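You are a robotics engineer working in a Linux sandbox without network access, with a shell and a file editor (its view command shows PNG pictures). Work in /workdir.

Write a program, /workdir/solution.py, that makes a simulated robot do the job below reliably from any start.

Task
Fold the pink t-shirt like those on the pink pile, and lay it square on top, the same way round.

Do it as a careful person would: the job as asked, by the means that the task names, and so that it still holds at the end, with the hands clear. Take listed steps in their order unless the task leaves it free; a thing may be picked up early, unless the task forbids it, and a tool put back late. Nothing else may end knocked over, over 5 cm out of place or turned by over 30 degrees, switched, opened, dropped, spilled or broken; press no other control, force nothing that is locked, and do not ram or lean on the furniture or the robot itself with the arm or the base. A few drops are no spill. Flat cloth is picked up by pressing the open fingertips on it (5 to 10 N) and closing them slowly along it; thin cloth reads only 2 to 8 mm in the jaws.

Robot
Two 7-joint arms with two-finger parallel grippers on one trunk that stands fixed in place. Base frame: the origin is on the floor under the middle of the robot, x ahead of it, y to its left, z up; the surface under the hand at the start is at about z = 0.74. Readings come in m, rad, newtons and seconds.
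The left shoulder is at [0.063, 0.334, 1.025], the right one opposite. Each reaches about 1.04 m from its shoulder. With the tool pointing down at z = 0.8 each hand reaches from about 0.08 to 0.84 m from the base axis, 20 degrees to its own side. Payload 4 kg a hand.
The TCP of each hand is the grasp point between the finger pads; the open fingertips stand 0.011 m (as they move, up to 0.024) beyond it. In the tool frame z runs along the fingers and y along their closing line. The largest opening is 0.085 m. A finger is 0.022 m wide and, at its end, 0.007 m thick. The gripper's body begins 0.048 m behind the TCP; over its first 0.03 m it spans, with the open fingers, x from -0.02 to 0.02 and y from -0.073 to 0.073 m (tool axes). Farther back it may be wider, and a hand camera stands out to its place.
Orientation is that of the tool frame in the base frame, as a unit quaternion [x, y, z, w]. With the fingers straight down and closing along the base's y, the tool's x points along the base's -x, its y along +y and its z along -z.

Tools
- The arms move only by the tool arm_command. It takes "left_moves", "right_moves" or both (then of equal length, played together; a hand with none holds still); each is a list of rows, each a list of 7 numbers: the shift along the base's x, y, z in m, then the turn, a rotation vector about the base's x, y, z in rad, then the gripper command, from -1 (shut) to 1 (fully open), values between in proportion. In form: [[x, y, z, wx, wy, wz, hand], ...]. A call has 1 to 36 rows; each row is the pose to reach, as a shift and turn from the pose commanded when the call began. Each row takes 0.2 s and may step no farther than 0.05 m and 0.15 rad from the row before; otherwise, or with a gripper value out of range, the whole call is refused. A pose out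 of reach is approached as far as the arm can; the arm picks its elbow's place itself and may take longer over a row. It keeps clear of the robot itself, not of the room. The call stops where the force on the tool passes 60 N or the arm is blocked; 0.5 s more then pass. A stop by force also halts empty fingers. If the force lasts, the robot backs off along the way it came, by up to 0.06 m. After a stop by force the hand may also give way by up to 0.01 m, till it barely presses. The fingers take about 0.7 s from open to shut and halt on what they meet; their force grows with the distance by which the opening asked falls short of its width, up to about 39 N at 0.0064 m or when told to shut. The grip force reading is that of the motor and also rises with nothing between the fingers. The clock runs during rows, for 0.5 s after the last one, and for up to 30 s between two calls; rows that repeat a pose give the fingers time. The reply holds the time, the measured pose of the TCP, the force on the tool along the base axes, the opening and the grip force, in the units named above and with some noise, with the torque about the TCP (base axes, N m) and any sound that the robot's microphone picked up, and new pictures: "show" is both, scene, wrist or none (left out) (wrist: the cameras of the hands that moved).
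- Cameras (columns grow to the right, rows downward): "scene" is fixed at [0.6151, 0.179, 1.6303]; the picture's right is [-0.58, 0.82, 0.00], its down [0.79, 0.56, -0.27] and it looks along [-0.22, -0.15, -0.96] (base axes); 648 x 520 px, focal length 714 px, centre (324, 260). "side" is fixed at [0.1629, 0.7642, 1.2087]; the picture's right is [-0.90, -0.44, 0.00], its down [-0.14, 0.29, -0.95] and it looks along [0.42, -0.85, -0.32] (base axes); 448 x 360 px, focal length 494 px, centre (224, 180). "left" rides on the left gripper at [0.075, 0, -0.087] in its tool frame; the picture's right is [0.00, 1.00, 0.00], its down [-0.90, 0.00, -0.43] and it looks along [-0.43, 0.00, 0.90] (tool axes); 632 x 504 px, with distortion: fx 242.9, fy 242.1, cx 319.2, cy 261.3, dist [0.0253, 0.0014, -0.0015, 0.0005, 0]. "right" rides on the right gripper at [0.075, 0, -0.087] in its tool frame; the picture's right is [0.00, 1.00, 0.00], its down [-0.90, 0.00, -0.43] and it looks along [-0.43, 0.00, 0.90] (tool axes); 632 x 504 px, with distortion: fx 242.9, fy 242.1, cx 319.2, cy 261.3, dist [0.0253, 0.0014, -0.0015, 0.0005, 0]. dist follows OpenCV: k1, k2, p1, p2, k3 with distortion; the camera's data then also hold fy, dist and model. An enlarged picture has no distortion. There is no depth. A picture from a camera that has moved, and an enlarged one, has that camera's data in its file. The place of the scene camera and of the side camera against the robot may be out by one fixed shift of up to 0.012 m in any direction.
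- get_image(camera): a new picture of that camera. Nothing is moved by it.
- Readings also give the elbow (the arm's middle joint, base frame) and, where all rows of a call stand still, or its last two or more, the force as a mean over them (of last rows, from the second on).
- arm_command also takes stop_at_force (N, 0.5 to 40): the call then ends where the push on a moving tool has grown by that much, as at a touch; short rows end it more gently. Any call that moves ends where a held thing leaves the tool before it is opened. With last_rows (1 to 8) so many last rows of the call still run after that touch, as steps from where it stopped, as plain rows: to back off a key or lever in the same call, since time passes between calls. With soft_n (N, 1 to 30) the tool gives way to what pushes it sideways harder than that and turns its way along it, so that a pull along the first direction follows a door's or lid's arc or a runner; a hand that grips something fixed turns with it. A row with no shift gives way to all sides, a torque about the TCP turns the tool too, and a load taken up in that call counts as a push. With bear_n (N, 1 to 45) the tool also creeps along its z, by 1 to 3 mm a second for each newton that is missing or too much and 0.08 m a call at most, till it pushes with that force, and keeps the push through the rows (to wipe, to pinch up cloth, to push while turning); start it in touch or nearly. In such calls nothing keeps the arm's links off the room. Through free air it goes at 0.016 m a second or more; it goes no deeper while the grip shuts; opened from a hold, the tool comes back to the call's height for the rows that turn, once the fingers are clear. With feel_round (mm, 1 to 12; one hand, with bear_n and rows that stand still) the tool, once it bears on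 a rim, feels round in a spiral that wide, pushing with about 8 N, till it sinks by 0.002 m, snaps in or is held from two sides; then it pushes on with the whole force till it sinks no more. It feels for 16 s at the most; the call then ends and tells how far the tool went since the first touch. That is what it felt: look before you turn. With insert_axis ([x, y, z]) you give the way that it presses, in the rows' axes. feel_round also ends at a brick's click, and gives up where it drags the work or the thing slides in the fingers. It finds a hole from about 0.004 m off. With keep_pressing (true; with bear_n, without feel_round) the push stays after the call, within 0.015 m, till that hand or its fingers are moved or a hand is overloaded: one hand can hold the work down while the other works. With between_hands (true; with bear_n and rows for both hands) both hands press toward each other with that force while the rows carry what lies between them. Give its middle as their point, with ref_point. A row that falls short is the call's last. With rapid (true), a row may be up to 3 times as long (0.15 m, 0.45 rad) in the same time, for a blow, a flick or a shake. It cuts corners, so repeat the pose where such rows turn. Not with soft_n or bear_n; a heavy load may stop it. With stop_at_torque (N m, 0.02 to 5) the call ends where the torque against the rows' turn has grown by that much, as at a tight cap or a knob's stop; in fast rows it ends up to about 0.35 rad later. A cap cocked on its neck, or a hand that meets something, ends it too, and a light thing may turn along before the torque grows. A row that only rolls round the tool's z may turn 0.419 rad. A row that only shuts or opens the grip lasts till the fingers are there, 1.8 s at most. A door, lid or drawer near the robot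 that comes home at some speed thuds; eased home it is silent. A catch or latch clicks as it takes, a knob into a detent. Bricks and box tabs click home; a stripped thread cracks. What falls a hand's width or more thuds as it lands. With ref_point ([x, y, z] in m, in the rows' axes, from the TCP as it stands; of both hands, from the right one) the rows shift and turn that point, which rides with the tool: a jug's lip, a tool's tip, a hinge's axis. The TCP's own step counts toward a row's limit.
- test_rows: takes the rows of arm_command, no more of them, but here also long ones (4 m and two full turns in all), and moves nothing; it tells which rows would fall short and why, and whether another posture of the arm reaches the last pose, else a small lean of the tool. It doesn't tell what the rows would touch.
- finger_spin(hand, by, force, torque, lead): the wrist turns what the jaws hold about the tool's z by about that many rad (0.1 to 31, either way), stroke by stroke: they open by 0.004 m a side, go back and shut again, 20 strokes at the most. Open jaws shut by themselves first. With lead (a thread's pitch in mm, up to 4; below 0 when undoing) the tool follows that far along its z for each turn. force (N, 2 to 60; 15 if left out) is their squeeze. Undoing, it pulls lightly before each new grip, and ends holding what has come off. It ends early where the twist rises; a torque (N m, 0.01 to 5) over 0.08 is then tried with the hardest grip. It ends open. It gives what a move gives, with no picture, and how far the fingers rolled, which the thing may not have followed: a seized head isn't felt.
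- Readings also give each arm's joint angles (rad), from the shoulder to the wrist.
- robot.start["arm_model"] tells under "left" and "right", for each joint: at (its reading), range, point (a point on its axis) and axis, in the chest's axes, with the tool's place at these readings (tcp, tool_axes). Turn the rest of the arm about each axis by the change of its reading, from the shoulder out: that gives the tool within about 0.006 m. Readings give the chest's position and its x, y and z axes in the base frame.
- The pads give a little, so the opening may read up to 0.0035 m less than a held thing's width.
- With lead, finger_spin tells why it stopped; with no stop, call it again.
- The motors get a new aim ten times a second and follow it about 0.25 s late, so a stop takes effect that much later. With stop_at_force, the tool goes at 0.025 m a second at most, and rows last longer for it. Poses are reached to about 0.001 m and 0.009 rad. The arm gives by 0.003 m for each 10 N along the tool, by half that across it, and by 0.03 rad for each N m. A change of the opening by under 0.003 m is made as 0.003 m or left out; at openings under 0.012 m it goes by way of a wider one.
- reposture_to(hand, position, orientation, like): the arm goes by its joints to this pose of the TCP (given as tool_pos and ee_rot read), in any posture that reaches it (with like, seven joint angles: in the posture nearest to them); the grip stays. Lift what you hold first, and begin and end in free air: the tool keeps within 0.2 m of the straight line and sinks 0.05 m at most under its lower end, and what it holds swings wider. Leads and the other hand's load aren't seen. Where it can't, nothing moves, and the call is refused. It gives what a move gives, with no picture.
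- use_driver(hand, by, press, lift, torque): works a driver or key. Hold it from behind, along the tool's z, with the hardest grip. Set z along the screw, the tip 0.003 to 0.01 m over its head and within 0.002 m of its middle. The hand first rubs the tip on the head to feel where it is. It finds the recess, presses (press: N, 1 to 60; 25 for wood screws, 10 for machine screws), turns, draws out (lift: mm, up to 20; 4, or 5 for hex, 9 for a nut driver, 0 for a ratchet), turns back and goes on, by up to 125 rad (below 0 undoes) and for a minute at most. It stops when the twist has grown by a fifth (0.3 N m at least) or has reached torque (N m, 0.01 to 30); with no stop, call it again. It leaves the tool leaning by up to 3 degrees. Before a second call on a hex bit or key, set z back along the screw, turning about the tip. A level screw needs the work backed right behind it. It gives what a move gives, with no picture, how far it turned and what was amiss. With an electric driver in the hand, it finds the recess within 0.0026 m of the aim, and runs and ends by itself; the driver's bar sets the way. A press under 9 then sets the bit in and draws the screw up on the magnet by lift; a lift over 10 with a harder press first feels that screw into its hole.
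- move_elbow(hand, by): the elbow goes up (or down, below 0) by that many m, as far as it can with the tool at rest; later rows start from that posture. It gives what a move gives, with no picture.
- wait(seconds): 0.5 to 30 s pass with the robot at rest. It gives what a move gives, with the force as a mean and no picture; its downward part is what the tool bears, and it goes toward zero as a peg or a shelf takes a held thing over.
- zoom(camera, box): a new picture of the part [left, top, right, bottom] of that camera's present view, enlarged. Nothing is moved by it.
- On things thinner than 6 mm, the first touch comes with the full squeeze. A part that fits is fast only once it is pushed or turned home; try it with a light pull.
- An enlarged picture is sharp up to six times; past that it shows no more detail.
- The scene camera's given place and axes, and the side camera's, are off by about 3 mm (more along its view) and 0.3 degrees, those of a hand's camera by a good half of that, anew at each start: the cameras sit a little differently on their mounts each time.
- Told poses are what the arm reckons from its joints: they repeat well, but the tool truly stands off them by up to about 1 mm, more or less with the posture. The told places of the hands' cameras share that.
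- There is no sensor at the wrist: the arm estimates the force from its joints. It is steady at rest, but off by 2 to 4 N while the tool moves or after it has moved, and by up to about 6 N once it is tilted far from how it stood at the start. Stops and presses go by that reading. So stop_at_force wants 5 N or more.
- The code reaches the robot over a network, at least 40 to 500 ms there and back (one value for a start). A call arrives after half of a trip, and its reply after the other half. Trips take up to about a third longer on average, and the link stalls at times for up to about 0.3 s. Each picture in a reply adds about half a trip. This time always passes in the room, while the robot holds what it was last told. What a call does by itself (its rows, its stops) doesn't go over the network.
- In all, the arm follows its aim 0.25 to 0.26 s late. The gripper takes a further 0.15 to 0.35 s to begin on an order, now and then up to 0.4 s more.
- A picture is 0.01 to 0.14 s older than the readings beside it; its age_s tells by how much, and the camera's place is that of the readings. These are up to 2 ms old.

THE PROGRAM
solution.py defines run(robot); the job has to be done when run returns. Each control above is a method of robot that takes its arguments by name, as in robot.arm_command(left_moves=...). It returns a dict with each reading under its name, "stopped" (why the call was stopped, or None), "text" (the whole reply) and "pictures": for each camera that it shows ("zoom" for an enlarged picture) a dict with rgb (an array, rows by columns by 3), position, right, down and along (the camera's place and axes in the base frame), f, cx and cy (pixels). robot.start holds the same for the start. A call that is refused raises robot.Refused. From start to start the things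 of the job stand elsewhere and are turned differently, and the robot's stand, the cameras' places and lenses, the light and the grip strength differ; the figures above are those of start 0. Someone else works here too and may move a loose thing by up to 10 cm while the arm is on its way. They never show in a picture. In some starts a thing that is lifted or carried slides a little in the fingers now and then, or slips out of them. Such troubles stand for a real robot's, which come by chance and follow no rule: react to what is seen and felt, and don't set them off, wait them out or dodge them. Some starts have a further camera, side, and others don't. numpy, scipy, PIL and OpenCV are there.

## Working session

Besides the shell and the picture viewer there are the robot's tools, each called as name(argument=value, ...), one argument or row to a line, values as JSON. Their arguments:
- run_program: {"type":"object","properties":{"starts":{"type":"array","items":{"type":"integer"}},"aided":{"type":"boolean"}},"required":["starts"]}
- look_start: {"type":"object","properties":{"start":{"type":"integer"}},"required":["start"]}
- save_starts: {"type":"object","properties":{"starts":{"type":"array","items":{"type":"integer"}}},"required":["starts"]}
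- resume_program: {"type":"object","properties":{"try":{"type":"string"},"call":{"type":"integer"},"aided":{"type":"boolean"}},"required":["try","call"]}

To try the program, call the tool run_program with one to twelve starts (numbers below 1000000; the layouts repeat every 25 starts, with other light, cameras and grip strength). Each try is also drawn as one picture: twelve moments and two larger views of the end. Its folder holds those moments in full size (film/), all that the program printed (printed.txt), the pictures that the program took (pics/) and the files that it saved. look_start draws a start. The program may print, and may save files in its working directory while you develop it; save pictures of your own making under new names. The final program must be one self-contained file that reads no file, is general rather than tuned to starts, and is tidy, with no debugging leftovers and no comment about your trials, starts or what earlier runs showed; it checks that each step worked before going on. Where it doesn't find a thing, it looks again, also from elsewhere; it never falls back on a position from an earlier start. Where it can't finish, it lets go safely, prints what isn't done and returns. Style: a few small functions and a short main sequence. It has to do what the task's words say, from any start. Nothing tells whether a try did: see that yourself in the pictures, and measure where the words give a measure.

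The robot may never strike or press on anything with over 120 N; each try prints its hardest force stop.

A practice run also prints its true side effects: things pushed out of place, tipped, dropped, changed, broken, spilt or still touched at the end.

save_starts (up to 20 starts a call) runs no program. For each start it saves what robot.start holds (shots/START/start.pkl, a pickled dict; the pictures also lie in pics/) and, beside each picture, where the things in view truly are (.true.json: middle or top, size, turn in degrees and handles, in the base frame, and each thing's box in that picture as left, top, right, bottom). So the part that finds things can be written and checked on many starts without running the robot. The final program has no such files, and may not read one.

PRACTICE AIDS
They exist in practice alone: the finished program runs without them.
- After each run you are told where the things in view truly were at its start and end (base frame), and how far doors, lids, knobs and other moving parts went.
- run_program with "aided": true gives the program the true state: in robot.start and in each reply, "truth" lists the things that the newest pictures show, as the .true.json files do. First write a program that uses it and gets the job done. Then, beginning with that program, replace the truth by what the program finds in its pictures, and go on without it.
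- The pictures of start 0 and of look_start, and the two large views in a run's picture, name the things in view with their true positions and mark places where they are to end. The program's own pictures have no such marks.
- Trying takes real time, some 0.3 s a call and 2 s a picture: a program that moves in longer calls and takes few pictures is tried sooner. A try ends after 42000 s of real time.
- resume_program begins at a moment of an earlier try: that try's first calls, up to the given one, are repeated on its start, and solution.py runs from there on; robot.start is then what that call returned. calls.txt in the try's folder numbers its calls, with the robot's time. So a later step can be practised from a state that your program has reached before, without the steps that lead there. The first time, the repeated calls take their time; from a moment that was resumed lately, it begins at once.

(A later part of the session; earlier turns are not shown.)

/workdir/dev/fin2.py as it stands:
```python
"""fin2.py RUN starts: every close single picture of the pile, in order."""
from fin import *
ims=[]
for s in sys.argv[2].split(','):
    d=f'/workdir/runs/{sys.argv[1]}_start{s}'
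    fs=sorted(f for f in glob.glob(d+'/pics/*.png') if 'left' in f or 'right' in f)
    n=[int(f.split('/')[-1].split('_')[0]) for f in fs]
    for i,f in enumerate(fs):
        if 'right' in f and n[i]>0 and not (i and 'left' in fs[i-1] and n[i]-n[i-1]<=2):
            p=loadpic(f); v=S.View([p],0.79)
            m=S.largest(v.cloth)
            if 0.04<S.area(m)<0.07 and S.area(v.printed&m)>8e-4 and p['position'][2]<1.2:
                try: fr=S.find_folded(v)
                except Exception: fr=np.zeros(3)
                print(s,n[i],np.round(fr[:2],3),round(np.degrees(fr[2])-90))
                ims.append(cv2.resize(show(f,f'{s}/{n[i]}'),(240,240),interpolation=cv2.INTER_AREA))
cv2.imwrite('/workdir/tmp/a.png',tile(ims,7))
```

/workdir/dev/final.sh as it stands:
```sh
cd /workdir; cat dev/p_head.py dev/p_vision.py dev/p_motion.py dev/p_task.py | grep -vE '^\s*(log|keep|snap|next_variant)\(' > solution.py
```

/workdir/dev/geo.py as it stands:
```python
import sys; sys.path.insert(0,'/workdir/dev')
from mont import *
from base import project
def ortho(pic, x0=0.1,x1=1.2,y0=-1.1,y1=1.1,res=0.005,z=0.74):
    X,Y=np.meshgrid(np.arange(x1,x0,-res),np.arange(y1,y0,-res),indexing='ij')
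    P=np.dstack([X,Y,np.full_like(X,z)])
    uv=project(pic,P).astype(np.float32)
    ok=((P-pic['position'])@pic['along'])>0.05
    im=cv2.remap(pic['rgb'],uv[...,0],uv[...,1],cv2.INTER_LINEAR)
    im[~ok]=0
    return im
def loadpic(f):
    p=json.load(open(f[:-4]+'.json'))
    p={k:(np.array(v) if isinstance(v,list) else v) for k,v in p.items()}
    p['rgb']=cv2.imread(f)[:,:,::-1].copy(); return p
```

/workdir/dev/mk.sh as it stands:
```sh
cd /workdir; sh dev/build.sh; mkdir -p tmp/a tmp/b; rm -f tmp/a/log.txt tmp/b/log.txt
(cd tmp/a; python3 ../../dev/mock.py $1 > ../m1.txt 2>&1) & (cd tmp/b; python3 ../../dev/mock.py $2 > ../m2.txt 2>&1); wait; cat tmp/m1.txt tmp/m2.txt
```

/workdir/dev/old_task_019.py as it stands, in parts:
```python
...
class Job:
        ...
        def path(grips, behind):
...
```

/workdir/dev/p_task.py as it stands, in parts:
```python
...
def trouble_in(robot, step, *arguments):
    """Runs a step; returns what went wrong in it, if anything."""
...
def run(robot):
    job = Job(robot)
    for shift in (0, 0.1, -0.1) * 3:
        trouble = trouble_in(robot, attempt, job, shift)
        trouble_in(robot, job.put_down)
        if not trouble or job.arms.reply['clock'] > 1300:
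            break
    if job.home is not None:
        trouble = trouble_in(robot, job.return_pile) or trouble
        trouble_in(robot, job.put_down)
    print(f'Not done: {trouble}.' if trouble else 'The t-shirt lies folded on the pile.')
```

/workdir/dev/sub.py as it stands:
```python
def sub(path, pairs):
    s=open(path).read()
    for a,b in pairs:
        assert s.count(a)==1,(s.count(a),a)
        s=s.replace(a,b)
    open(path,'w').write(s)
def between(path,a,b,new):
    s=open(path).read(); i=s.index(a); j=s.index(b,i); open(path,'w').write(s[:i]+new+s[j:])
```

```bash
cd /workdir; cp dev/final_027.py solution.py; grep -v -E 'get_image|^TEXT|truth \[\[' runs/031_start510/log.txt | sed -E 's/ F\[[^]]*\]//g' | cut -c1-480
```

```text
poses [0.606, 0.161, 0.754, -0.018, 0.022, 0.898, 0.0] [0.273, 0.214, 0.753, 2.364, -0.26, 0.905, 0.0]
#1 t=123.7 real=51 rows=1 | r:[0.2787, 0.1959, 0.7693] w0.0351 e[0.47, -0.28, 1.12] q [0.1, 1.4, -1.0, 2.0, -0.4, -0.2, 2.3] 
#2 t=124.5 real=58 rows=2 | r:[0.2785, 0.1959, 0.7692] w0.0351 e[0.47, -0.28, 1.12] q [0.1, 1.4, -1.0, 2.0, -0.4, -0.2, 2.3]  NOTE right hand out of reach, approached as far as the arm can: row 1 (row 1: the arm would meet the other arm; short by 0.036 m and 0.0 rad)
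#3 t=126.8 real=80 rows=7 | l:[0.6065, 0.1617, 0.9239] w0.0023 e[0.31, 0.2, 1.34] q [0.5, 0.7, 0.4, 1.2, -0.3, 1.2, -0.1] | r:[0.2726, 0.2079, 0.9214] w0.0351 e[0.14, -0.12, 1.38] q [1.2, 0.6, 0.2, 1.6, -0.3, 0.8, 1.4] 
#4 t=131.0 real=114 rows=14 rapid | r:[0.4218, -0.6192, 1.1022] w0.0853 e[0.27, -0.35, 1.39] q [-0.0, 0.5, 1.1, 1.3, -0.5, 1.7, 0.5] 
#5 t=135.4 real=150 rows=19 | l:[0.4903, 0.3504, 0.8041] w0.0023 e[0.31, 0.29, 1.36] q [0.2, 0.6, 0.3, 1.9, -0.3, 0.7, 0.4] 
#6 t=136.6 real=159 rows=1 | l:[0.4903, 0.35, 0.8041] w0.0351 e[0.31, 0.29, 1.36] q [0.2, 0.6, 0.4, 1.9, -0.3, 0.7, 0.4] 
#7 t=138.3 real=166 rows=2 | l:[0.4908, 0.3498, 0.8834] w0.0351 e[0.26, 0.29, 1.4] q [0.2, 0.5, 0.4, 1.8, -0.2, 0.9, 0.3] 
#8 t=140.6 real=167 rows=1 | l:[0.4907, 0.3499, 0.8835] w0.0351 e[0.26, 0.29, 1.4] q [0.2, 0.5, 0.4, 1.8, -0.2, 0.9, 0.3] | r:[0.4207, -0.6208, 1.102] w0.0351 e[0.27, -0.35, 1.39] q [-0.0, 0.5, 1.1, 1.3, -0.5, 1.7, 0.5] 
#9 t=141.7 real=168 rows=2 | l:[0.4905, 0.3501, 0.9636] w0.0351 e[0.21, 0.29, 1.42] q [0.3, 0.4, 0.4, 1.7, -0.2, 1.1, 0.2] | r:[0.4201, -0.6205, 1.1825] w0.0351 e[0.26, -0.37, 1.39] q [-0.2, 0.5, 1.1, 1.0, -0.5, 1.9, 0.4] 
#10 t=142.6 real=168 rows=1 | l:[0.4905, 0.3501, 0.9635] w0.0351 e[0.21, 0.29, 1.41] q [0.3, 0.4, 0.4, 1.7, -0.2, 1.1, 0.2] | r:[0.4198, -0.6204, 1.182] w0.0351 e[0.26, -0.37, 1.39] q [-0.2, 0.5, 1.1, 1.0, -0.5, 1.9, 0.4] 
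#11 t=144.8 real=170 rows=4 rapid | l:[0.4209, 0.6198, 1.1036] w0.0853 e[0.22, 0.38, 1.41] q [-0.2, 0.4, 0.7, 1.2, -0.3, 1.6, 0.3] | r:[0.4202, -0.6204, 1.1021] w0.0853 e[0.27, -0.35, 1.39] q [-0.0, 0.5, 1.1, 1.3, -0.4, 1.6, 0.5] 
```

```bash
cd /workdir && python3 - <<'E'
import sys; sys.path.insert(0,'dev')
from sub import sub
sub('dev/p_task.py',[
('''    if job.home is not None:
        trouble = trouble_in(robot, job.return_pile) or trouble
        trouble_in(robot, job.put_down)
    print(f'Not done: {trouble}.' if trouble else 'The t-shirt lies folded on the pile.')
''','''    print(f'Not done: the t-shirt does not lie neatly folded on the pile ({trouble}).' if trouble
          else 'The t-shirt lies folded on the pile.')
    if job.home is not None:
        trouble_in(robot, job.return_pile)
        trouble_in(robot, job.put_down)
        if np.linalg.norm((job.pile - job.home)[:2]) > 0.04:
            print('Not done: the pile is not back in its place.')
''')])
E
timeout 560 sh dev/mk.sh "18 17" "10 7" | grep -v q7 | tail -30; sh dev/final.sh; python3 -m py_compile solution.py; awk 'length>120' solution.py | wc -l; grep -nE '^\s*(log|keep|snap|next_variant)\(|truth' solution.py; diff solution.py dev/final_027.py | grep -c '^[<>]'; cp solution.py dev/final_032.py
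```

```text
== start 18
   pushed [-0.04145335  0.14415832]
The t-shirt lies folded on the pile.
   pushed [ 0.042      -0.14399996]
   pile err [0.24 0.09] clock 195 stage 8 pics 27 cpu 44
== start 17
   !! stage 1 t 44.2 slack -0.008 gap 0.177 [0.37 0.35 1.19] [ 0.37 -0.03  1.19]
   !! stage 4 t 80.4 slack 0.005 gap 0.009 [0.6  0.41 0.82] [0.31 0.33 0.82]
   !! stage 7 t 143.0 slack -0.035 gap 0.042 [ 0.61 -0.15  1.03] [ 0.64 -0.27  1.03]
The t-shirt lies folded on the pile.
   pile err [0.08 0.33] clock 166 stage 8 pics 24 cpu 38
== start 10
   !! stage 7 t 142.0 slack -0.022 gap 0.049 [ 0.58 -0.1   1.03] [ 0.6  -0.23  1.03]
The t-shirt lies folded on the pile.
   pile err [0.03 0.41] clock 165 stage 8 pics 24 cpu 41
== start 7
   !! stage 0 t 14.0 slack -0.01 gap 0.488 [ 0.65 -0.01  1.29] [ 0.42 -0.62  1.08]
   !! stage 1 t 47.2 slack -0.007 gap 0.071 [0.36 0.37 1.19] [ 0.36 -0.01  1.19]
   !! stage 1 t 51.2 slack -0.006 gap 0.11 [0.78 0.37 0.75] [ 0.78 -0.01  0.75]
   !! stage 4 t 89.4 slack -0.001 gap 0.01 [0.6  0.43 0.82] [0.3  0.35 0.82]
   !! stage 7 t 150.8 slack -0.052 gap 0.055 [ 0.61 -0.18  1.03] [ 0.58 -0.31  1.03]
The t-shirt lies folded on the pile.
   pile err [0.03 0.41] clock 173 stage 8 pics 27 cpu 39
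0
37
```

```bash
cd /workdir; cmp solution.py dev/final_032.py && echo same; wc solution.py; python3 -m py_compile solution.py && echo ok
```

```text
same
 1284  8017 65149 solution.py
ok
```

run_program(
  starts=[535,542,505,507,512,513,514,519,527,534,593,554],
)

```text
start 535: the program ran to its end; ended at 312 s after 120 calls; force stops 0; side effects: none; picture: runs/032_start535/film.png
truly, at the start (base frame, m): pink t-shirt middle [0.473, 0.129, 0.766], its own corners (two of the hem, then the upper outer ends) [[0.432, 0.158, 0.742], [0.477, 0.114, 0.767], [0.402, 0.233, 0.742], [0.428, 0.053, 0.741]], the middle of its top edge [0.569, 0.21, 0.743], 20% lying open; folded pink t-shirt middle [0.449, -0.21, 0.771], turned -76.0 degrees; folded pink t-shirt middle [0.459, -0.197, 0.75], turned -78.0 degrees
truly, at the end (base frame, m): pink t-shirt middle [0.443, -0.206, 0.795], its own corners (two of the hem, then the upper outer ends) [[0.541, -0.144, 0.786], [0.568, -0.263, 0.788], [0.484, -0.141, 0.794], [0.477, -0.244, 0.798]], the middle of its top edge [0.557, -0.174, 0.783], 26% lying open
The t-shirt lies folded on the pile.

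start 542: the program ran to its end; ended at 279 s after 108 calls; force stops 0; side effects: none; picture: runs/032_start542/film.png
truly, at the start (base frame, m): pink t-shirt middle [0.403, 0.048, 0.766], its own corners (two of the hem, then the upper outer ends) [[0.361, 0.074, 0.742], [0.408, 0.034, 0.767], [0.326, 0.147, 0.742], [0.363, -0.03, 0.741]], the middle of its top edge [0.494, 0.135, 0.743], 20% lying open; folded pink t-shirt middle [0.502, -0.287, 0.771], turned -66.0 degrees; folded pink t-shirt middle [0.509, -0.278, 0.75], turned -69.0 degrees
truly, at the end (base frame, m): pink t-shirt middle [0.499, -0.291, 0.795], its own corners (two of the hem, then the upper outer ends) [[0.603, -0.21, 0.791], [0.641, -0.305, 0.792], [0.52, -0.219, 0.792], [0.553, -0.317, 0.797]], the middle of its top edge [0.601, -0.242, 0.79], 26% lying open
The t-shirt lies folded on the pile.

start 505: the program ran to its end; ended at 607 s after 252 calls; force stops 0; side effects: none; picture: runs/032_start505/film.png
truly, at the start (base frame, m): pink t-shirt middle [0.615, -0.017, 0.766], its own corners (two of the hem, then the upper outer ends) [[0.572, 0.008, 0.742], [0.62, -0.031, 0.767], [0.535, 0.081, 0.742], [0.577, -0.096, 0.741]], the middle of its top edge [0.704, 0.072, 0.743], 20% lying open; folded pink t-shirt middle [0.653, -0.251, 0.771], turned -102.0 degrees; folded pink t-shirt middle [0.663, -0.254, 0.75], turned -105.0 degrees
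truly, at the end (base frame, m): pink t-shirt middle [0.648, -0.25, 0.797], its own corners (two of the hem, then the upper outer ends) [[0.772, -0.235, 0.786], [0.721, -0.302, 0.807], [0.69, -0.22, 0.802], [0.668, -0.306, 0.802]], the middle of its top edge [0.764, -0.268, 0.783], 26% lying open
The t-shirt lies folded on the pile.

start 507: the program ran to its end; ended at 316 s after 119 calls; force stops 0; side effects: none; picture: runs/032_start507/film.png
truly, at the start (base frame, m): pink t-shirt middle [0.408, 0.217, 0.766], its own corners (two of the hem, then the upper outer ends) [[0.364, 0.24, 0.742], [0.414, 0.203, 0.767], [0.323, 0.31, 0.742], [0.375, 0.136, 0.741]], the middle of its top edge [0.492, 0.311, 0.743], 20% lying open; folded pink t-shirt middle [0.453, -0.207, 0.771], turned -106.0 degrees; folded pink t-shirt middle [0.463, -0.207, 0.75], turned -108.0 degrees
truly, at the end (base frame, m): pink t-shirt middle [0.444, -0.203, 0.794], its own corners (two of the hem, then the upper outer ends) [[0.583, -0.197, 0.787], [0.549, -0.295, 0.788], [0.495, -0.154, 0.791], [0.439, -0.24, 0.794]], the middle of its top edge [0.558, -0.222, 0.79], 26% lying open
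The t-shirt lies folded on the pile.

start 512: the program ran to its end; ended at 245 s after 103 calls; force stops 0; side effects: none; picture: runs/032_start512/film.png
truly, at the start (base frame, m): pink t-shirt middle [0.5, 0.079, 0.766], its own corners (two of the hem, then the upper outer ends) [[0.462, 0.11, 0.742], [0.503, 0.064, 0.767], [0.437, 0.187, 0.742], [0.45, 0.006, 0.741]], the middle of its top edge [0.602, 0.153, 0.743], 20% lying open; folded pink t-shirt middle [0.539, -0.204, 0.771], turned -118.0 degrees; folded pink t-shirt middle [0.549, -0.2, 0.75], turned -120.0 degrees
truly, at the end (base frame, m): pink t-shirt middle [0.532, -0.208, 0.795], its own corners (two of the hem, then the upper outer ends) [[0.677, -0.223, 0.784], [0.612, -0.316, 0.795], [0.596, -0.177, 0.795], [0.541, -0.222, 0.791]], the middle of its top edge [0.631, -0.262, 0.788], 26% lying open
The t-shirt lies folded on the pile.

start 513: the program ran to its end; ended at 302 s after 104 calls; force stops 0; side effects: none; picture: runs/032_start513/film.png
truly, at the start (base frame, m): pink t-shirt middle [0.498, 0.027, 0.766], its own corners (two of the hem, then the upper outer ends) [[0.457, 0.054, 0.742], [0.503, 0.013, 0.767], [0.423, 0.128, 0.742], [0.457, -0.051, 0.741]], the middle of its top edge [0.591, 0.112, 0.743], 20% lying open; folded pink t-shirt middle [0.534, -0.262, 0.771], turned -99.0 degrees; folded pink t-shirt middle [0.543, -0.266, 0.75], turned -101.0 degrees
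truly, at the end (base frame, m): pink t-shirt middle [0.526, -0.254, 0.795], its own corners (two of the hem, then the upper outer ends) [[0.663, -0.244, 0.792], [0.641, -0.319, 0.793], [0.572, -0.191, 0.798], [0.55, -0.303, 0.794]], the middle of its top edge [0.641, -0.271, 0.794], 24% lying open
The t-shirt lies folded on the pile.

start 514: the program ran to its end; ended at 307 s after 115 calls; force stops 0; side effects: none; picture: runs/032_start514/film.png
truly, at the start (base frame, m): pink t-shirt middle [0.564, 0.124, 0.766], its own corners (two of the hem, then the upper outer ends) [[0.517, 0.139, 0.742], [0.572, 0.112, 0.767], [0.464, 0.201, 0.742], [0.545, 0.038, 0.741]], the middle of its top edge [0.631, 0.231, 0.743], 20% lying open; folded pink t-shirt middle [0.579, -0.215, 0.771], turned -107.0 degrees; folded pink t-shirt middle [0.589, -0.215, 0.75], turned -110.0 degrees
truly, at the end (base frame, m): pink t-shirt middle [0.573, -0.216, 0.797], its own corners (two of the hem, then the upper outer ends) [[0.708, -0.219, 0.786], [0.67, -0.292, 0.793], [0.617, -0.176, 0.799], [0.575, -0.269, 0.804]], the middle of its top edge [0.679, -0.261, 0.792], 25% lying open
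The t-shirt lies folded on the pile.

start 519: the program ran to its end; ended at 343 s after 127 calls; force stops 0; side effects: none; picture: runs/032_start519/film.png
truly, at the start (base frame, m): pink t-shirt middle [0.519, 0.141, 0.766], its own corners (two of the hem, then the upper outer ends) [[0.484, 0.176, 0.742], [0.52, 0.125, 0.767], [0.466, 0.255, 0.742], [0.462, 0.073, 0.741]], the middle of its top edge [0.628, 0.204, 0.743], 20% lying open; folded pink t-shirt middle [0.521, -0.155, 0.771], turned -81.0 degrees; folded pink t-shirt middle [0.533, -0.144, 0.75], turned -84.0 degrees
truly, at the end (base frame, m): pink t-shirt middle [0.527, -0.151, 0.796], its own corners (two of the hem, then the upper outer ends) [[0.617, -0.041, 0.778], [0.625, -0.184, 0.792], [0.585, -0.123, 0.787], [0.6, -0.176, 0.795]], the middle of its top edge [0.645, -0.13, 0.771], 28% lying open
The t-shirt lies folded on the pile.

start 527: the program ran to its end; ended at 277 s after 115 calls; force stops 0; side effects: none; picture: runs/032_start527/film.png
truly, at the start (base frame, m): pink t-shirt middle [0.589, 0.007, 0.766], its own corners (two of the hem, then the upper outer ends) [[0.542, 0.022, 0.742], [0.597, -0.005, 0.767], [0.489, 0.083, 0.742], [0.571, -0.079, 0.741]], the middle of its top edge [0.655, 0.115, 0.743], 20% lying open; folded pink t-shirt middle [0.613, -0.384, 0.771], turned -69.0 degrees; folded pink t-shirt middle [0.621, -0.372, 0.75], turned -72.0 degrees
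truly, at the end (base frame, m): pink t-shirt middle [0.609, -0.391, 0.795], its own corners (two of the hem, then the upper outer ends) [[0.707, -0.286, 0.781], [0.748, -0.407, 0.787], [0.62, -0.324, 0.792], [0.652, -0.402, 0.793]], the middle of its top edge [0.72, -0.373, 0.789], 26% lying open
The t-shirt lies folded on the pile.

start 534: the program ran to its end; ended at 276 s after 106 calls; force stops 0; side effects: none; picture: runs/032_start534/film.png
truly, at the start (base frame, m): pink t-shirt middle [0.489, 0.052, 0.766], its own corners (two of the hem, then the upper outer ends) [[0.456, 0.09, 0.742], [0.489, 0.037, 0.767], [0.443, 0.17, 0.742], [0.428, -0.011, 0.741]], the middle of its top edge [0.601, 0.109, 0.743], 20% lying open; folded pink t-shirt middle [0.5, -0.332, 0.771], turned -81.0 degrees; folded pink t-shirt middle [0.511, -0.32, 0.75], turned -83.0 degrees
truly, at the end (base frame, m): pink t-shirt middle [0.5, -0.342, 0.796], its own corners (two of the hem, then the upper outer ends) [[0.615, -0.271, 0.783], [0.619, -0.413, 0.788], [0.548, -0.285, 0.795], [0.518, -0.374, 0.794]], the middle of its top edge [0.614, -0.315, 0.786], 25% lying open; folded pink t-shirt middle [0.5, -0.332, 0.771], turned -81.0 degrees
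The t-shirt lies folded on the pile.

start 593: the program ran to its end; ended at 301 s after 128 calls; force stops 0; side effects: none; picture: runs/032_start593/film.png
truly, at the start (base frame, m): pink t-shirt middle [0.553, -0.216, 0.766], its own corners (two of the hem, then the upper outer ends) [[0.506, -0.2, 0.742], [0.561, -0.229, 0.767], [0.455, -0.137, 0.742], [0.533, -0.301, 0.741]], the middle of its top edge [0.622, -0.11, 0.743], 20% lying open; folded pink t-shirt middle [0.649, -0.594, 0.771], turned -108.0 degrees; folded pink t-shirt middle [0.659, -0.593, 0.75], turned -111.0 degrees
truly, at the end (base frame, m): pink t-shirt middle [0.647, -0.59, 0.794], its own corners (two of the hem, then the upper outer ends) [[0.781, -0.571, 0.789], [0.713, -0.715, 0.793], [0.696, -0.554, 0.791], [0.688, -0.622, 0.797]], the middle of its top edge [0.754, -0.637, 0.785], 28% lying open; folded pink t-shirt middle [0.645, -0.592, 0.771], turned -109.0 degrees
The t-shirt lies folded on the pile.

start 554: the program ran to its end; ended at 333 s after 135 calls; force stops 0; side effects: none; picture: runs/032_start554/film.png
truly, at the start (base frame, m): pink t-shirt middle [0.528, -0.504, 0.766], its own corners (two of the hem, then the upper outer ends) [[0.483, -0.483, 0.742], [0.535, -0.517, 0.767], [0.438, -0.416, 0.742], [0.499, -0.587, 0.741]], the middle of its top edge [0.607, -0.406, 0.743], 20% lying open
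truly, at the end (base frame, m): pink t-shirt middle [0.62, -0.763, 0.794], its own corners (two of the hem, then the upper outer ends) [[0.734, -0.674, 0.778], [0.745, -0.801, 0.785], [0.631, -0.725, 0.799], [0.682, -0.786, 0.794]], the middle of its top edge [0.734, -0.756, 0.785], 27% lying open; thermometer box middle [0.52, 0.66, 0.749], turned 4.0 degrees; white mailer right inner wall middle [0.492, 0.796, 0.741], turned to 0.0 degrees (shut 90.0, open 0.0); folded pink t-shirt middle [0.615, -0.761, 0.771], turned -81.0 degrees; folded pink t-shirt middle [0.628, -0.76, 0.75], turned -82.0 degrees
truly, parts that move: white mailer right inner wall turns from 90 (shut) to 0 (open) degrees: 0 at the start, 0 to 0 on the way, 0 at the end; white mailer right wall top turns from 90 (shut) to 0 (open) degrees: 0 at the start, 0 to 0 on the way, 0 at the end; white mailer right front ear turns from 90 (shut) to 0 (open) degrees: -0 at the start, -0 to -0 on the way, -0 at the end; white mailer right outer wall turns from 90 (shut) to 0 (open) degrees: 0 at the start, 0 to 0 on the way, 0 at the end
The t-shirt lies folded on the pile.
```

```bash
cd /workdir; cd dev; python3 fin.py 032; cat fin.py; for d in ../runs/032_*; do echo $d; cat $d/printed.txt; done
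```

```text
"""fin.py RUN [starts]: top views of every picture that looks at the pile with the shirt on it (final builds)."""
import sys, glob, json, importlib.util
import numpy as np, cv2
sys.path.insert(0,'/workdir/dev')
from geo import loadpic
spec=importlib.util.spec_from_file_location('S','/workdir/solution.py'); S=importlib.util.module_from_spec(spec); spec.loader.exec_module(S)
def top(picture,z,frame):
    u, v = np.meshgrid(np.arange(-0.16, 0.16, 0.001), np.arange(0.16, -0.16, -0.001))
    P = np.dstack([S.placed(frame, np.dstack([u, v])), np.full(u.shape, z)]) - picture['position']
    x, y, d = np.moveaxis(P @ np.array([picture['right'], picture['down'], picture['along']]).T, -1, 0); x, y = x / d, y / d
    k = 1 + (x * x + y * y) * picture['dist'][0]
    return cv2.remap(picture['rgb'], (picture['cx'] + picture['f'] * x * k).astype(np.float32), (picture['cy'] + picture['fy'] * y * k).astype(np.float32), cv2.INTER_CUBIC)[...,::-1].copy()
def tile(ims,n=4):
    while len(ims)%n: ims.append(np.zeros_like(ims[0]))
    return np.vstack([np.hstack(ims[i:i+n]) for i in range(0,len(ims),n)])
def show(f,label):
    p=loadpic(f); v=S.View([p],0.80)
    m=S.largest(v.cloth)
    pr=S.cells_of(v.printed&m)
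    fr,size=S.box_around(m,S.angle(S.box_around(m)[0][:2]-pr.mean(axis=0)) if len(pr) else 0)
    im=top(p,0.80,fr)
    a=(np.array([160,160])-S.FOLDED*500).astype(int); b=(np.array([160,160])+S.FOLDED*500).astype(int)
    cv2.rectangle(im,tuple(a.tolist()),tuple(b.tolist()),(0,255,0),1)
    cv2.putText(im,f'{label} {size[0]:.3f}x{size[1]:.3f}',(3,14),0,0.5,(0,255,255),1)
    return im
if __name__=='__main__':
    ims=[]
    for d in sorted(glob.glob(f'/workdir/runs/{sys.argv[1]}_start*')):
        s=d.split('start')[-1]
        if len(sys.argv)>2 and s not in sys.argv[2].split(','): continue
        fs=sorted(f for f in glob.glob(d+'/pics/*.png') if 'left' in f or 'right' in f)
        ims.append(show(fs[-1],s))
    cv2.imwrite('/workdir/tmp/a.png',tile(ims))
../runs/032_start505
The t-shirt lies folded on the pile.
../runs/032_start507
The t-shirt lies folded on the pile.
../runs/032_start512
The t-shirt lies folded on the pile.
../runs/032_start513
The t-shirt lies folded on the pile.
../runs/032_start514
The t-shirt lies folded on the pile.
../runs/032_start519
The t-shirt lies folded on the pile.
../runs/032_start527
The t-shirt lies folded on the pile.
../runs/032_start534
The t-shirt lies folded on the pile.
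../runs/032_start535
The t-shirt lies folded on the pile.
../runs/032_start542
The t-shirt lies folded on the pile.
../runs/032_start554
The t-shirt lies folded on the pile.
../runs/032_start593
The t-shirt lies folded on the pile.
```

View /workdir/tmp/a.png

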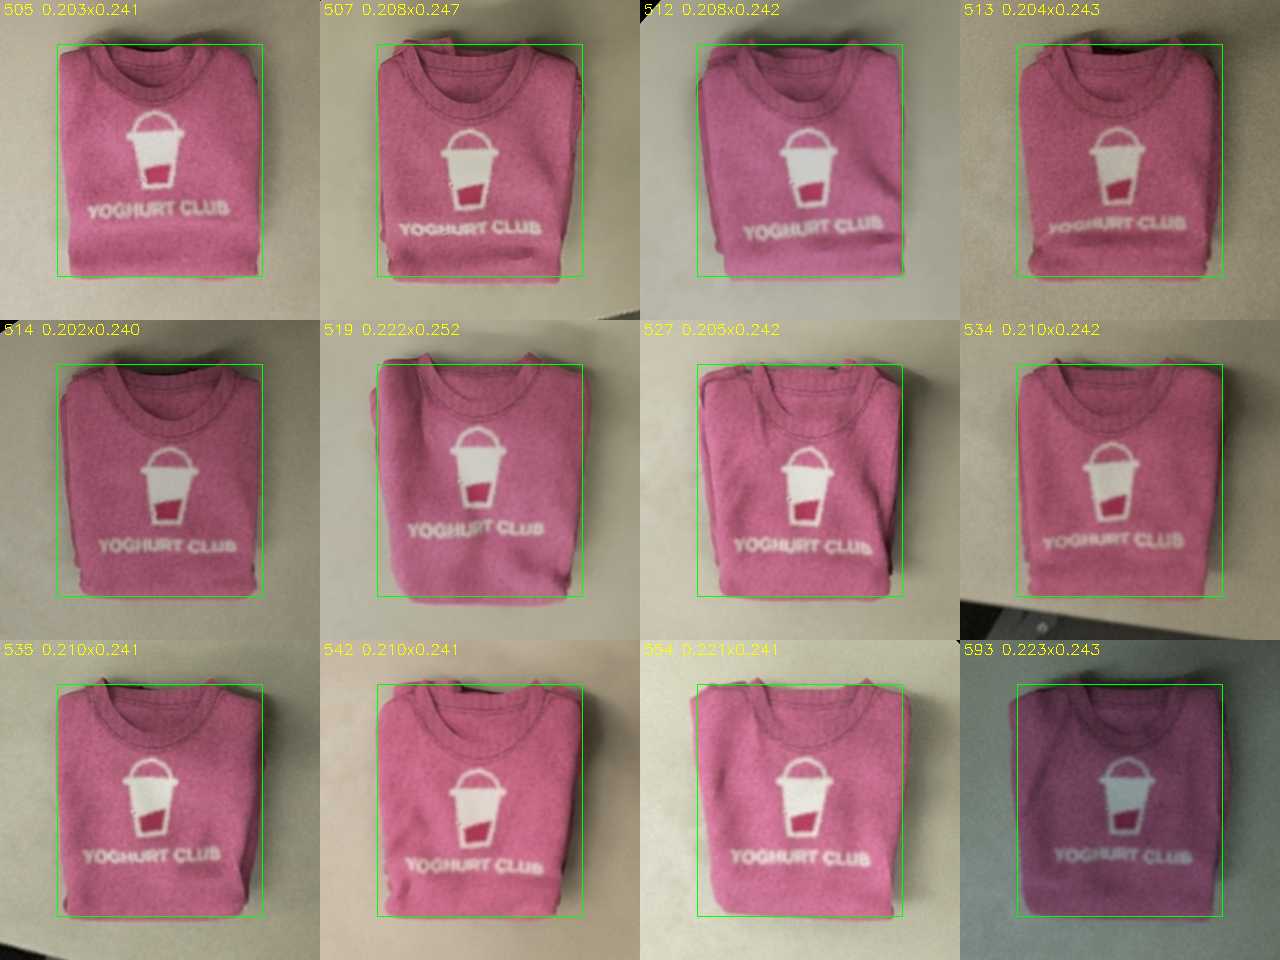

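View /workdir/runs/032_start505/film.png

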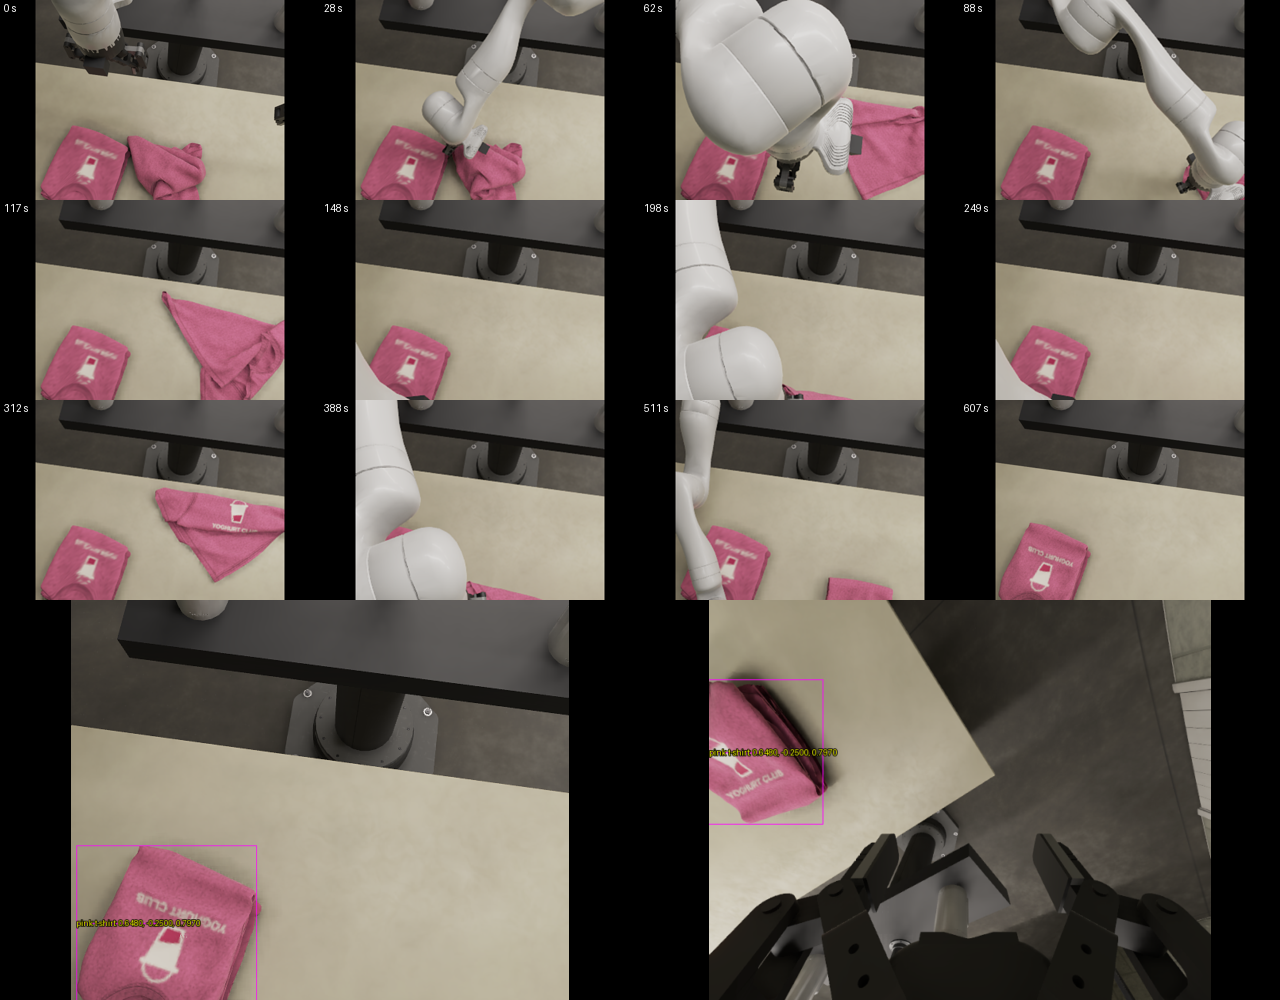

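View /workdir/runs/032_start519/film.png

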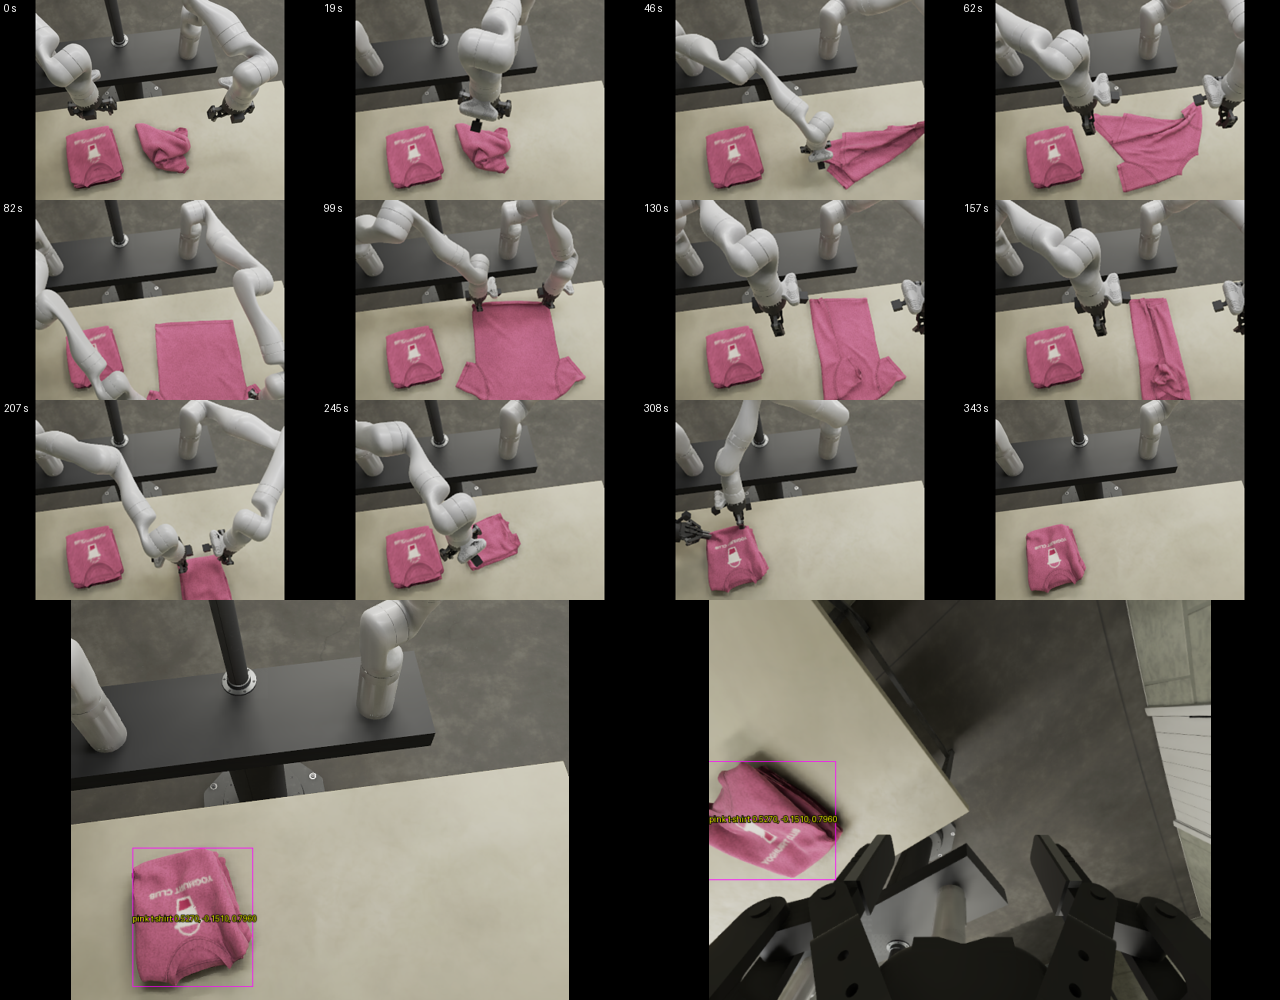

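```bash
cd /workdir; for d in runs/032_*; do echo "== $d"; grep -i -E "stop|refus|left the|slip|thud|block" $d/calls.txt | cut -c1-220 | head -12; done; head -5 runs/032_start505/calls.txt | cut -c1-300; cd dev; python3 fin2.py 032 505,519
```

```text
== runs/032_start505
== runs/032_start507
== runs/032_start512
== runs/032_start513
== runs/032_start514
== runs/032_start519
== runs/032_start527
== runs/032_start534
== runs/032_start535
== runs/032_start542
== runs/032_start554
== runs/032_start593
1 3.5 s arm_command
2 3.5 s get_image
3 3.7 s get_image
4 5.6 s arm_command
5 5.8 s get_image
505 278 [ 0.661 -0.253] -104
505 289 [ 0.654 -0.25 ] -100
505 293 [ 0.656 -0.251] -104
519 10 [ 0.529 -0.152] -84
519 126 [ 0.529 -0.152] -83
519 148 [ 0.529 -0.147] -81
519 153 [ 0.528 -0.152] -169
519 157 [ 0.53  -0.149] -82
```

View /workdir/tmp/a.png

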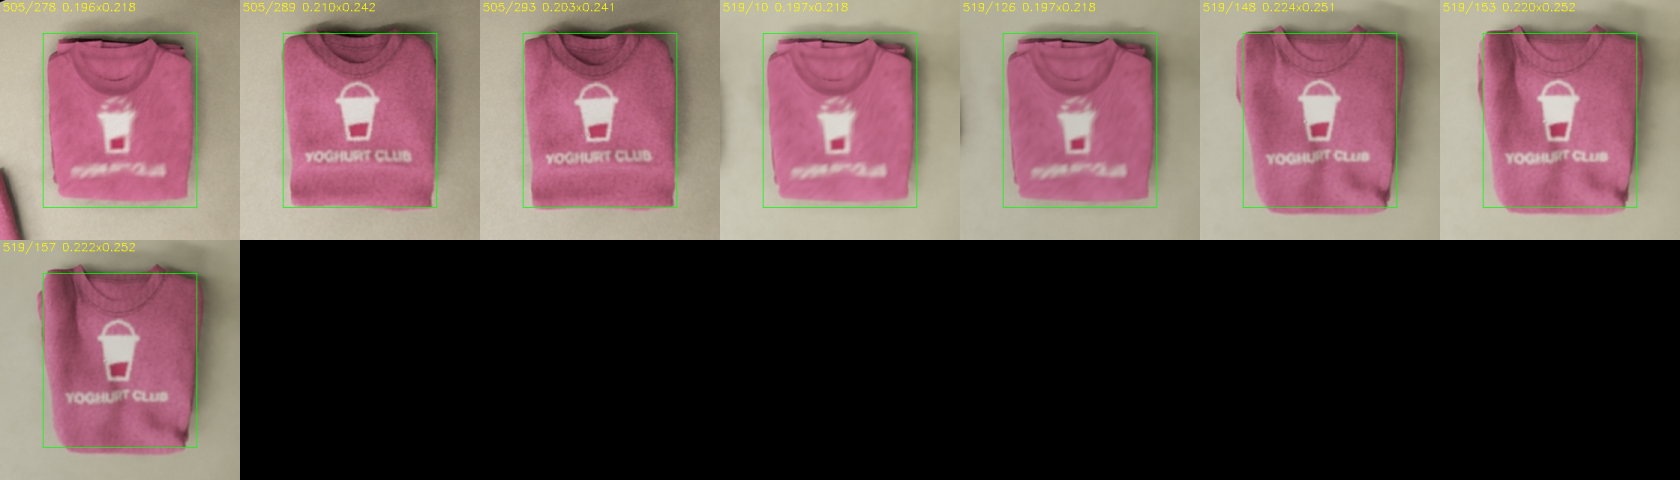

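```bash
cd /workdir; cat dev/fin3.py; cat dev/fin4.py; ls runs/032_start505 runs/032_start505/film; ls runs/032_start505/pics | grep png | tr '\n' ' '
```

```text
"""fin3.py RUN start:call,...: the last four two-hand looks before that call."""
from fin import *
def both(fs,z):
    best=np.zeros(S.GRID); out=np.zeros(S.GRID+(3,),np.float32)
    ps=[loadpic(f) for f in fs]
    for p in ps:
        rgb,q=S.from_above(p,z); out[q>best]=rgb[q>best]; best=np.maximum(best,q)
    c=np.mean([p['position'][:2]+p['along'][:2]*0 for p in ps],axis=0)
    return out
ims=[]
for item in sys.argv[2].split(','):
    s,upto=item.split(':')
    d=f'/workdir/runs/{sys.argv[1]}_start{s}'
    fs=sorted(f for f in glob.glob(d+'/pics/*.png') if 'left' in f or 'right' in f)
    n=[int(f.split('/')[-1].split('_')[0]) for f in fs]
    pairs=[(n[i],fs[i-1:i+1]) for i,f in enumerate(fs) if 'right' in f and 0<n[i]<int(upto) and 'left' in fs[i-1] and n[i]-n[i-1]<=2]
    for k,pr in pairs[-5:]:
        im=both(pr,0.75)[::-1,::-1][110:450,330:670][...,::-1].astype(np.uint8).copy()
        cv2.putText(im,f'{s}/{k}',(3,14),0,0.5,(0,255,255),1); ims.append(im)
cv2.imwrite('/workdir/tmp/a.png',tile(ims,5))
"""fin4.py RUN start a:b: all hand pictures in that range, from above."""
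from fin import *
d=f'/workdir/runs/{sys.argv[1]}_start{sys.argv[2]}'; a,b=map(int,sys.argv[3].split(':'))
fs=sorted(f for f in glob.glob(d+'/pics/*.png') if 'left' in f or 'right' in f)
ims=[]
for f in fs:
    n=int(f.split('/')[-1].split('_')[0])
    if a<=n<=b:
        p=loadpic(f); rgb,q=S.from_above(p,0.75); rgb[q<=0]*=0.5
        im=cv2.resize(rgb[::-1,::-1][80:500,180:760][...,::-1].astype(np.uint8),None,fx=.5,fy=.5,interpolation=cv2.INTER_AREA)
        cv2.putText(im,f.split('/')[-1][:-4],(3,14),0,0.5,(0,255,255),1); ims.append(im)
cv2.imwrite('/workdir/tmp/a.png',tile(ims,6))
runs/032_start505:
calls.txt
film
film.png
pics
printed.txt
solution.py

runs/032_start505/film:
00_0s.png
01_28s.png
02_62s.png
03_88s.png
04_117s.png
05_148s.png
06_198s.png
07_249s.png
08_312s.png
09_388s.png
10_511s.png
11_607s.png
000_left.png 000_right.png 000_scene.png 000_side.png 002_left.png 003_right.png 006_left.png 007_right.png 009_right.png 012_left.png 023_right.png 038_left.png 039_right.png 051_right.png 066_left.png 067_right.png 078_right.png 091_left.png 092_right.png 103_right.png 117_left.png 118_right.png 129_right.png 140_left.png 141_right.png 152_right.png 164_left.png 165_right.png 176_right.png 188_left.png 189_right.png 199_right.png 211_left.png 212_right.png 222_left.png 223_right.png 233_left.png 234_right.png 244_left.png 245_right.png 255_left.png 256_right.png 265_left.png 266_right.png 275_left.png 276_right.png 278_right.png 289_right.png 293_right.png 
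```

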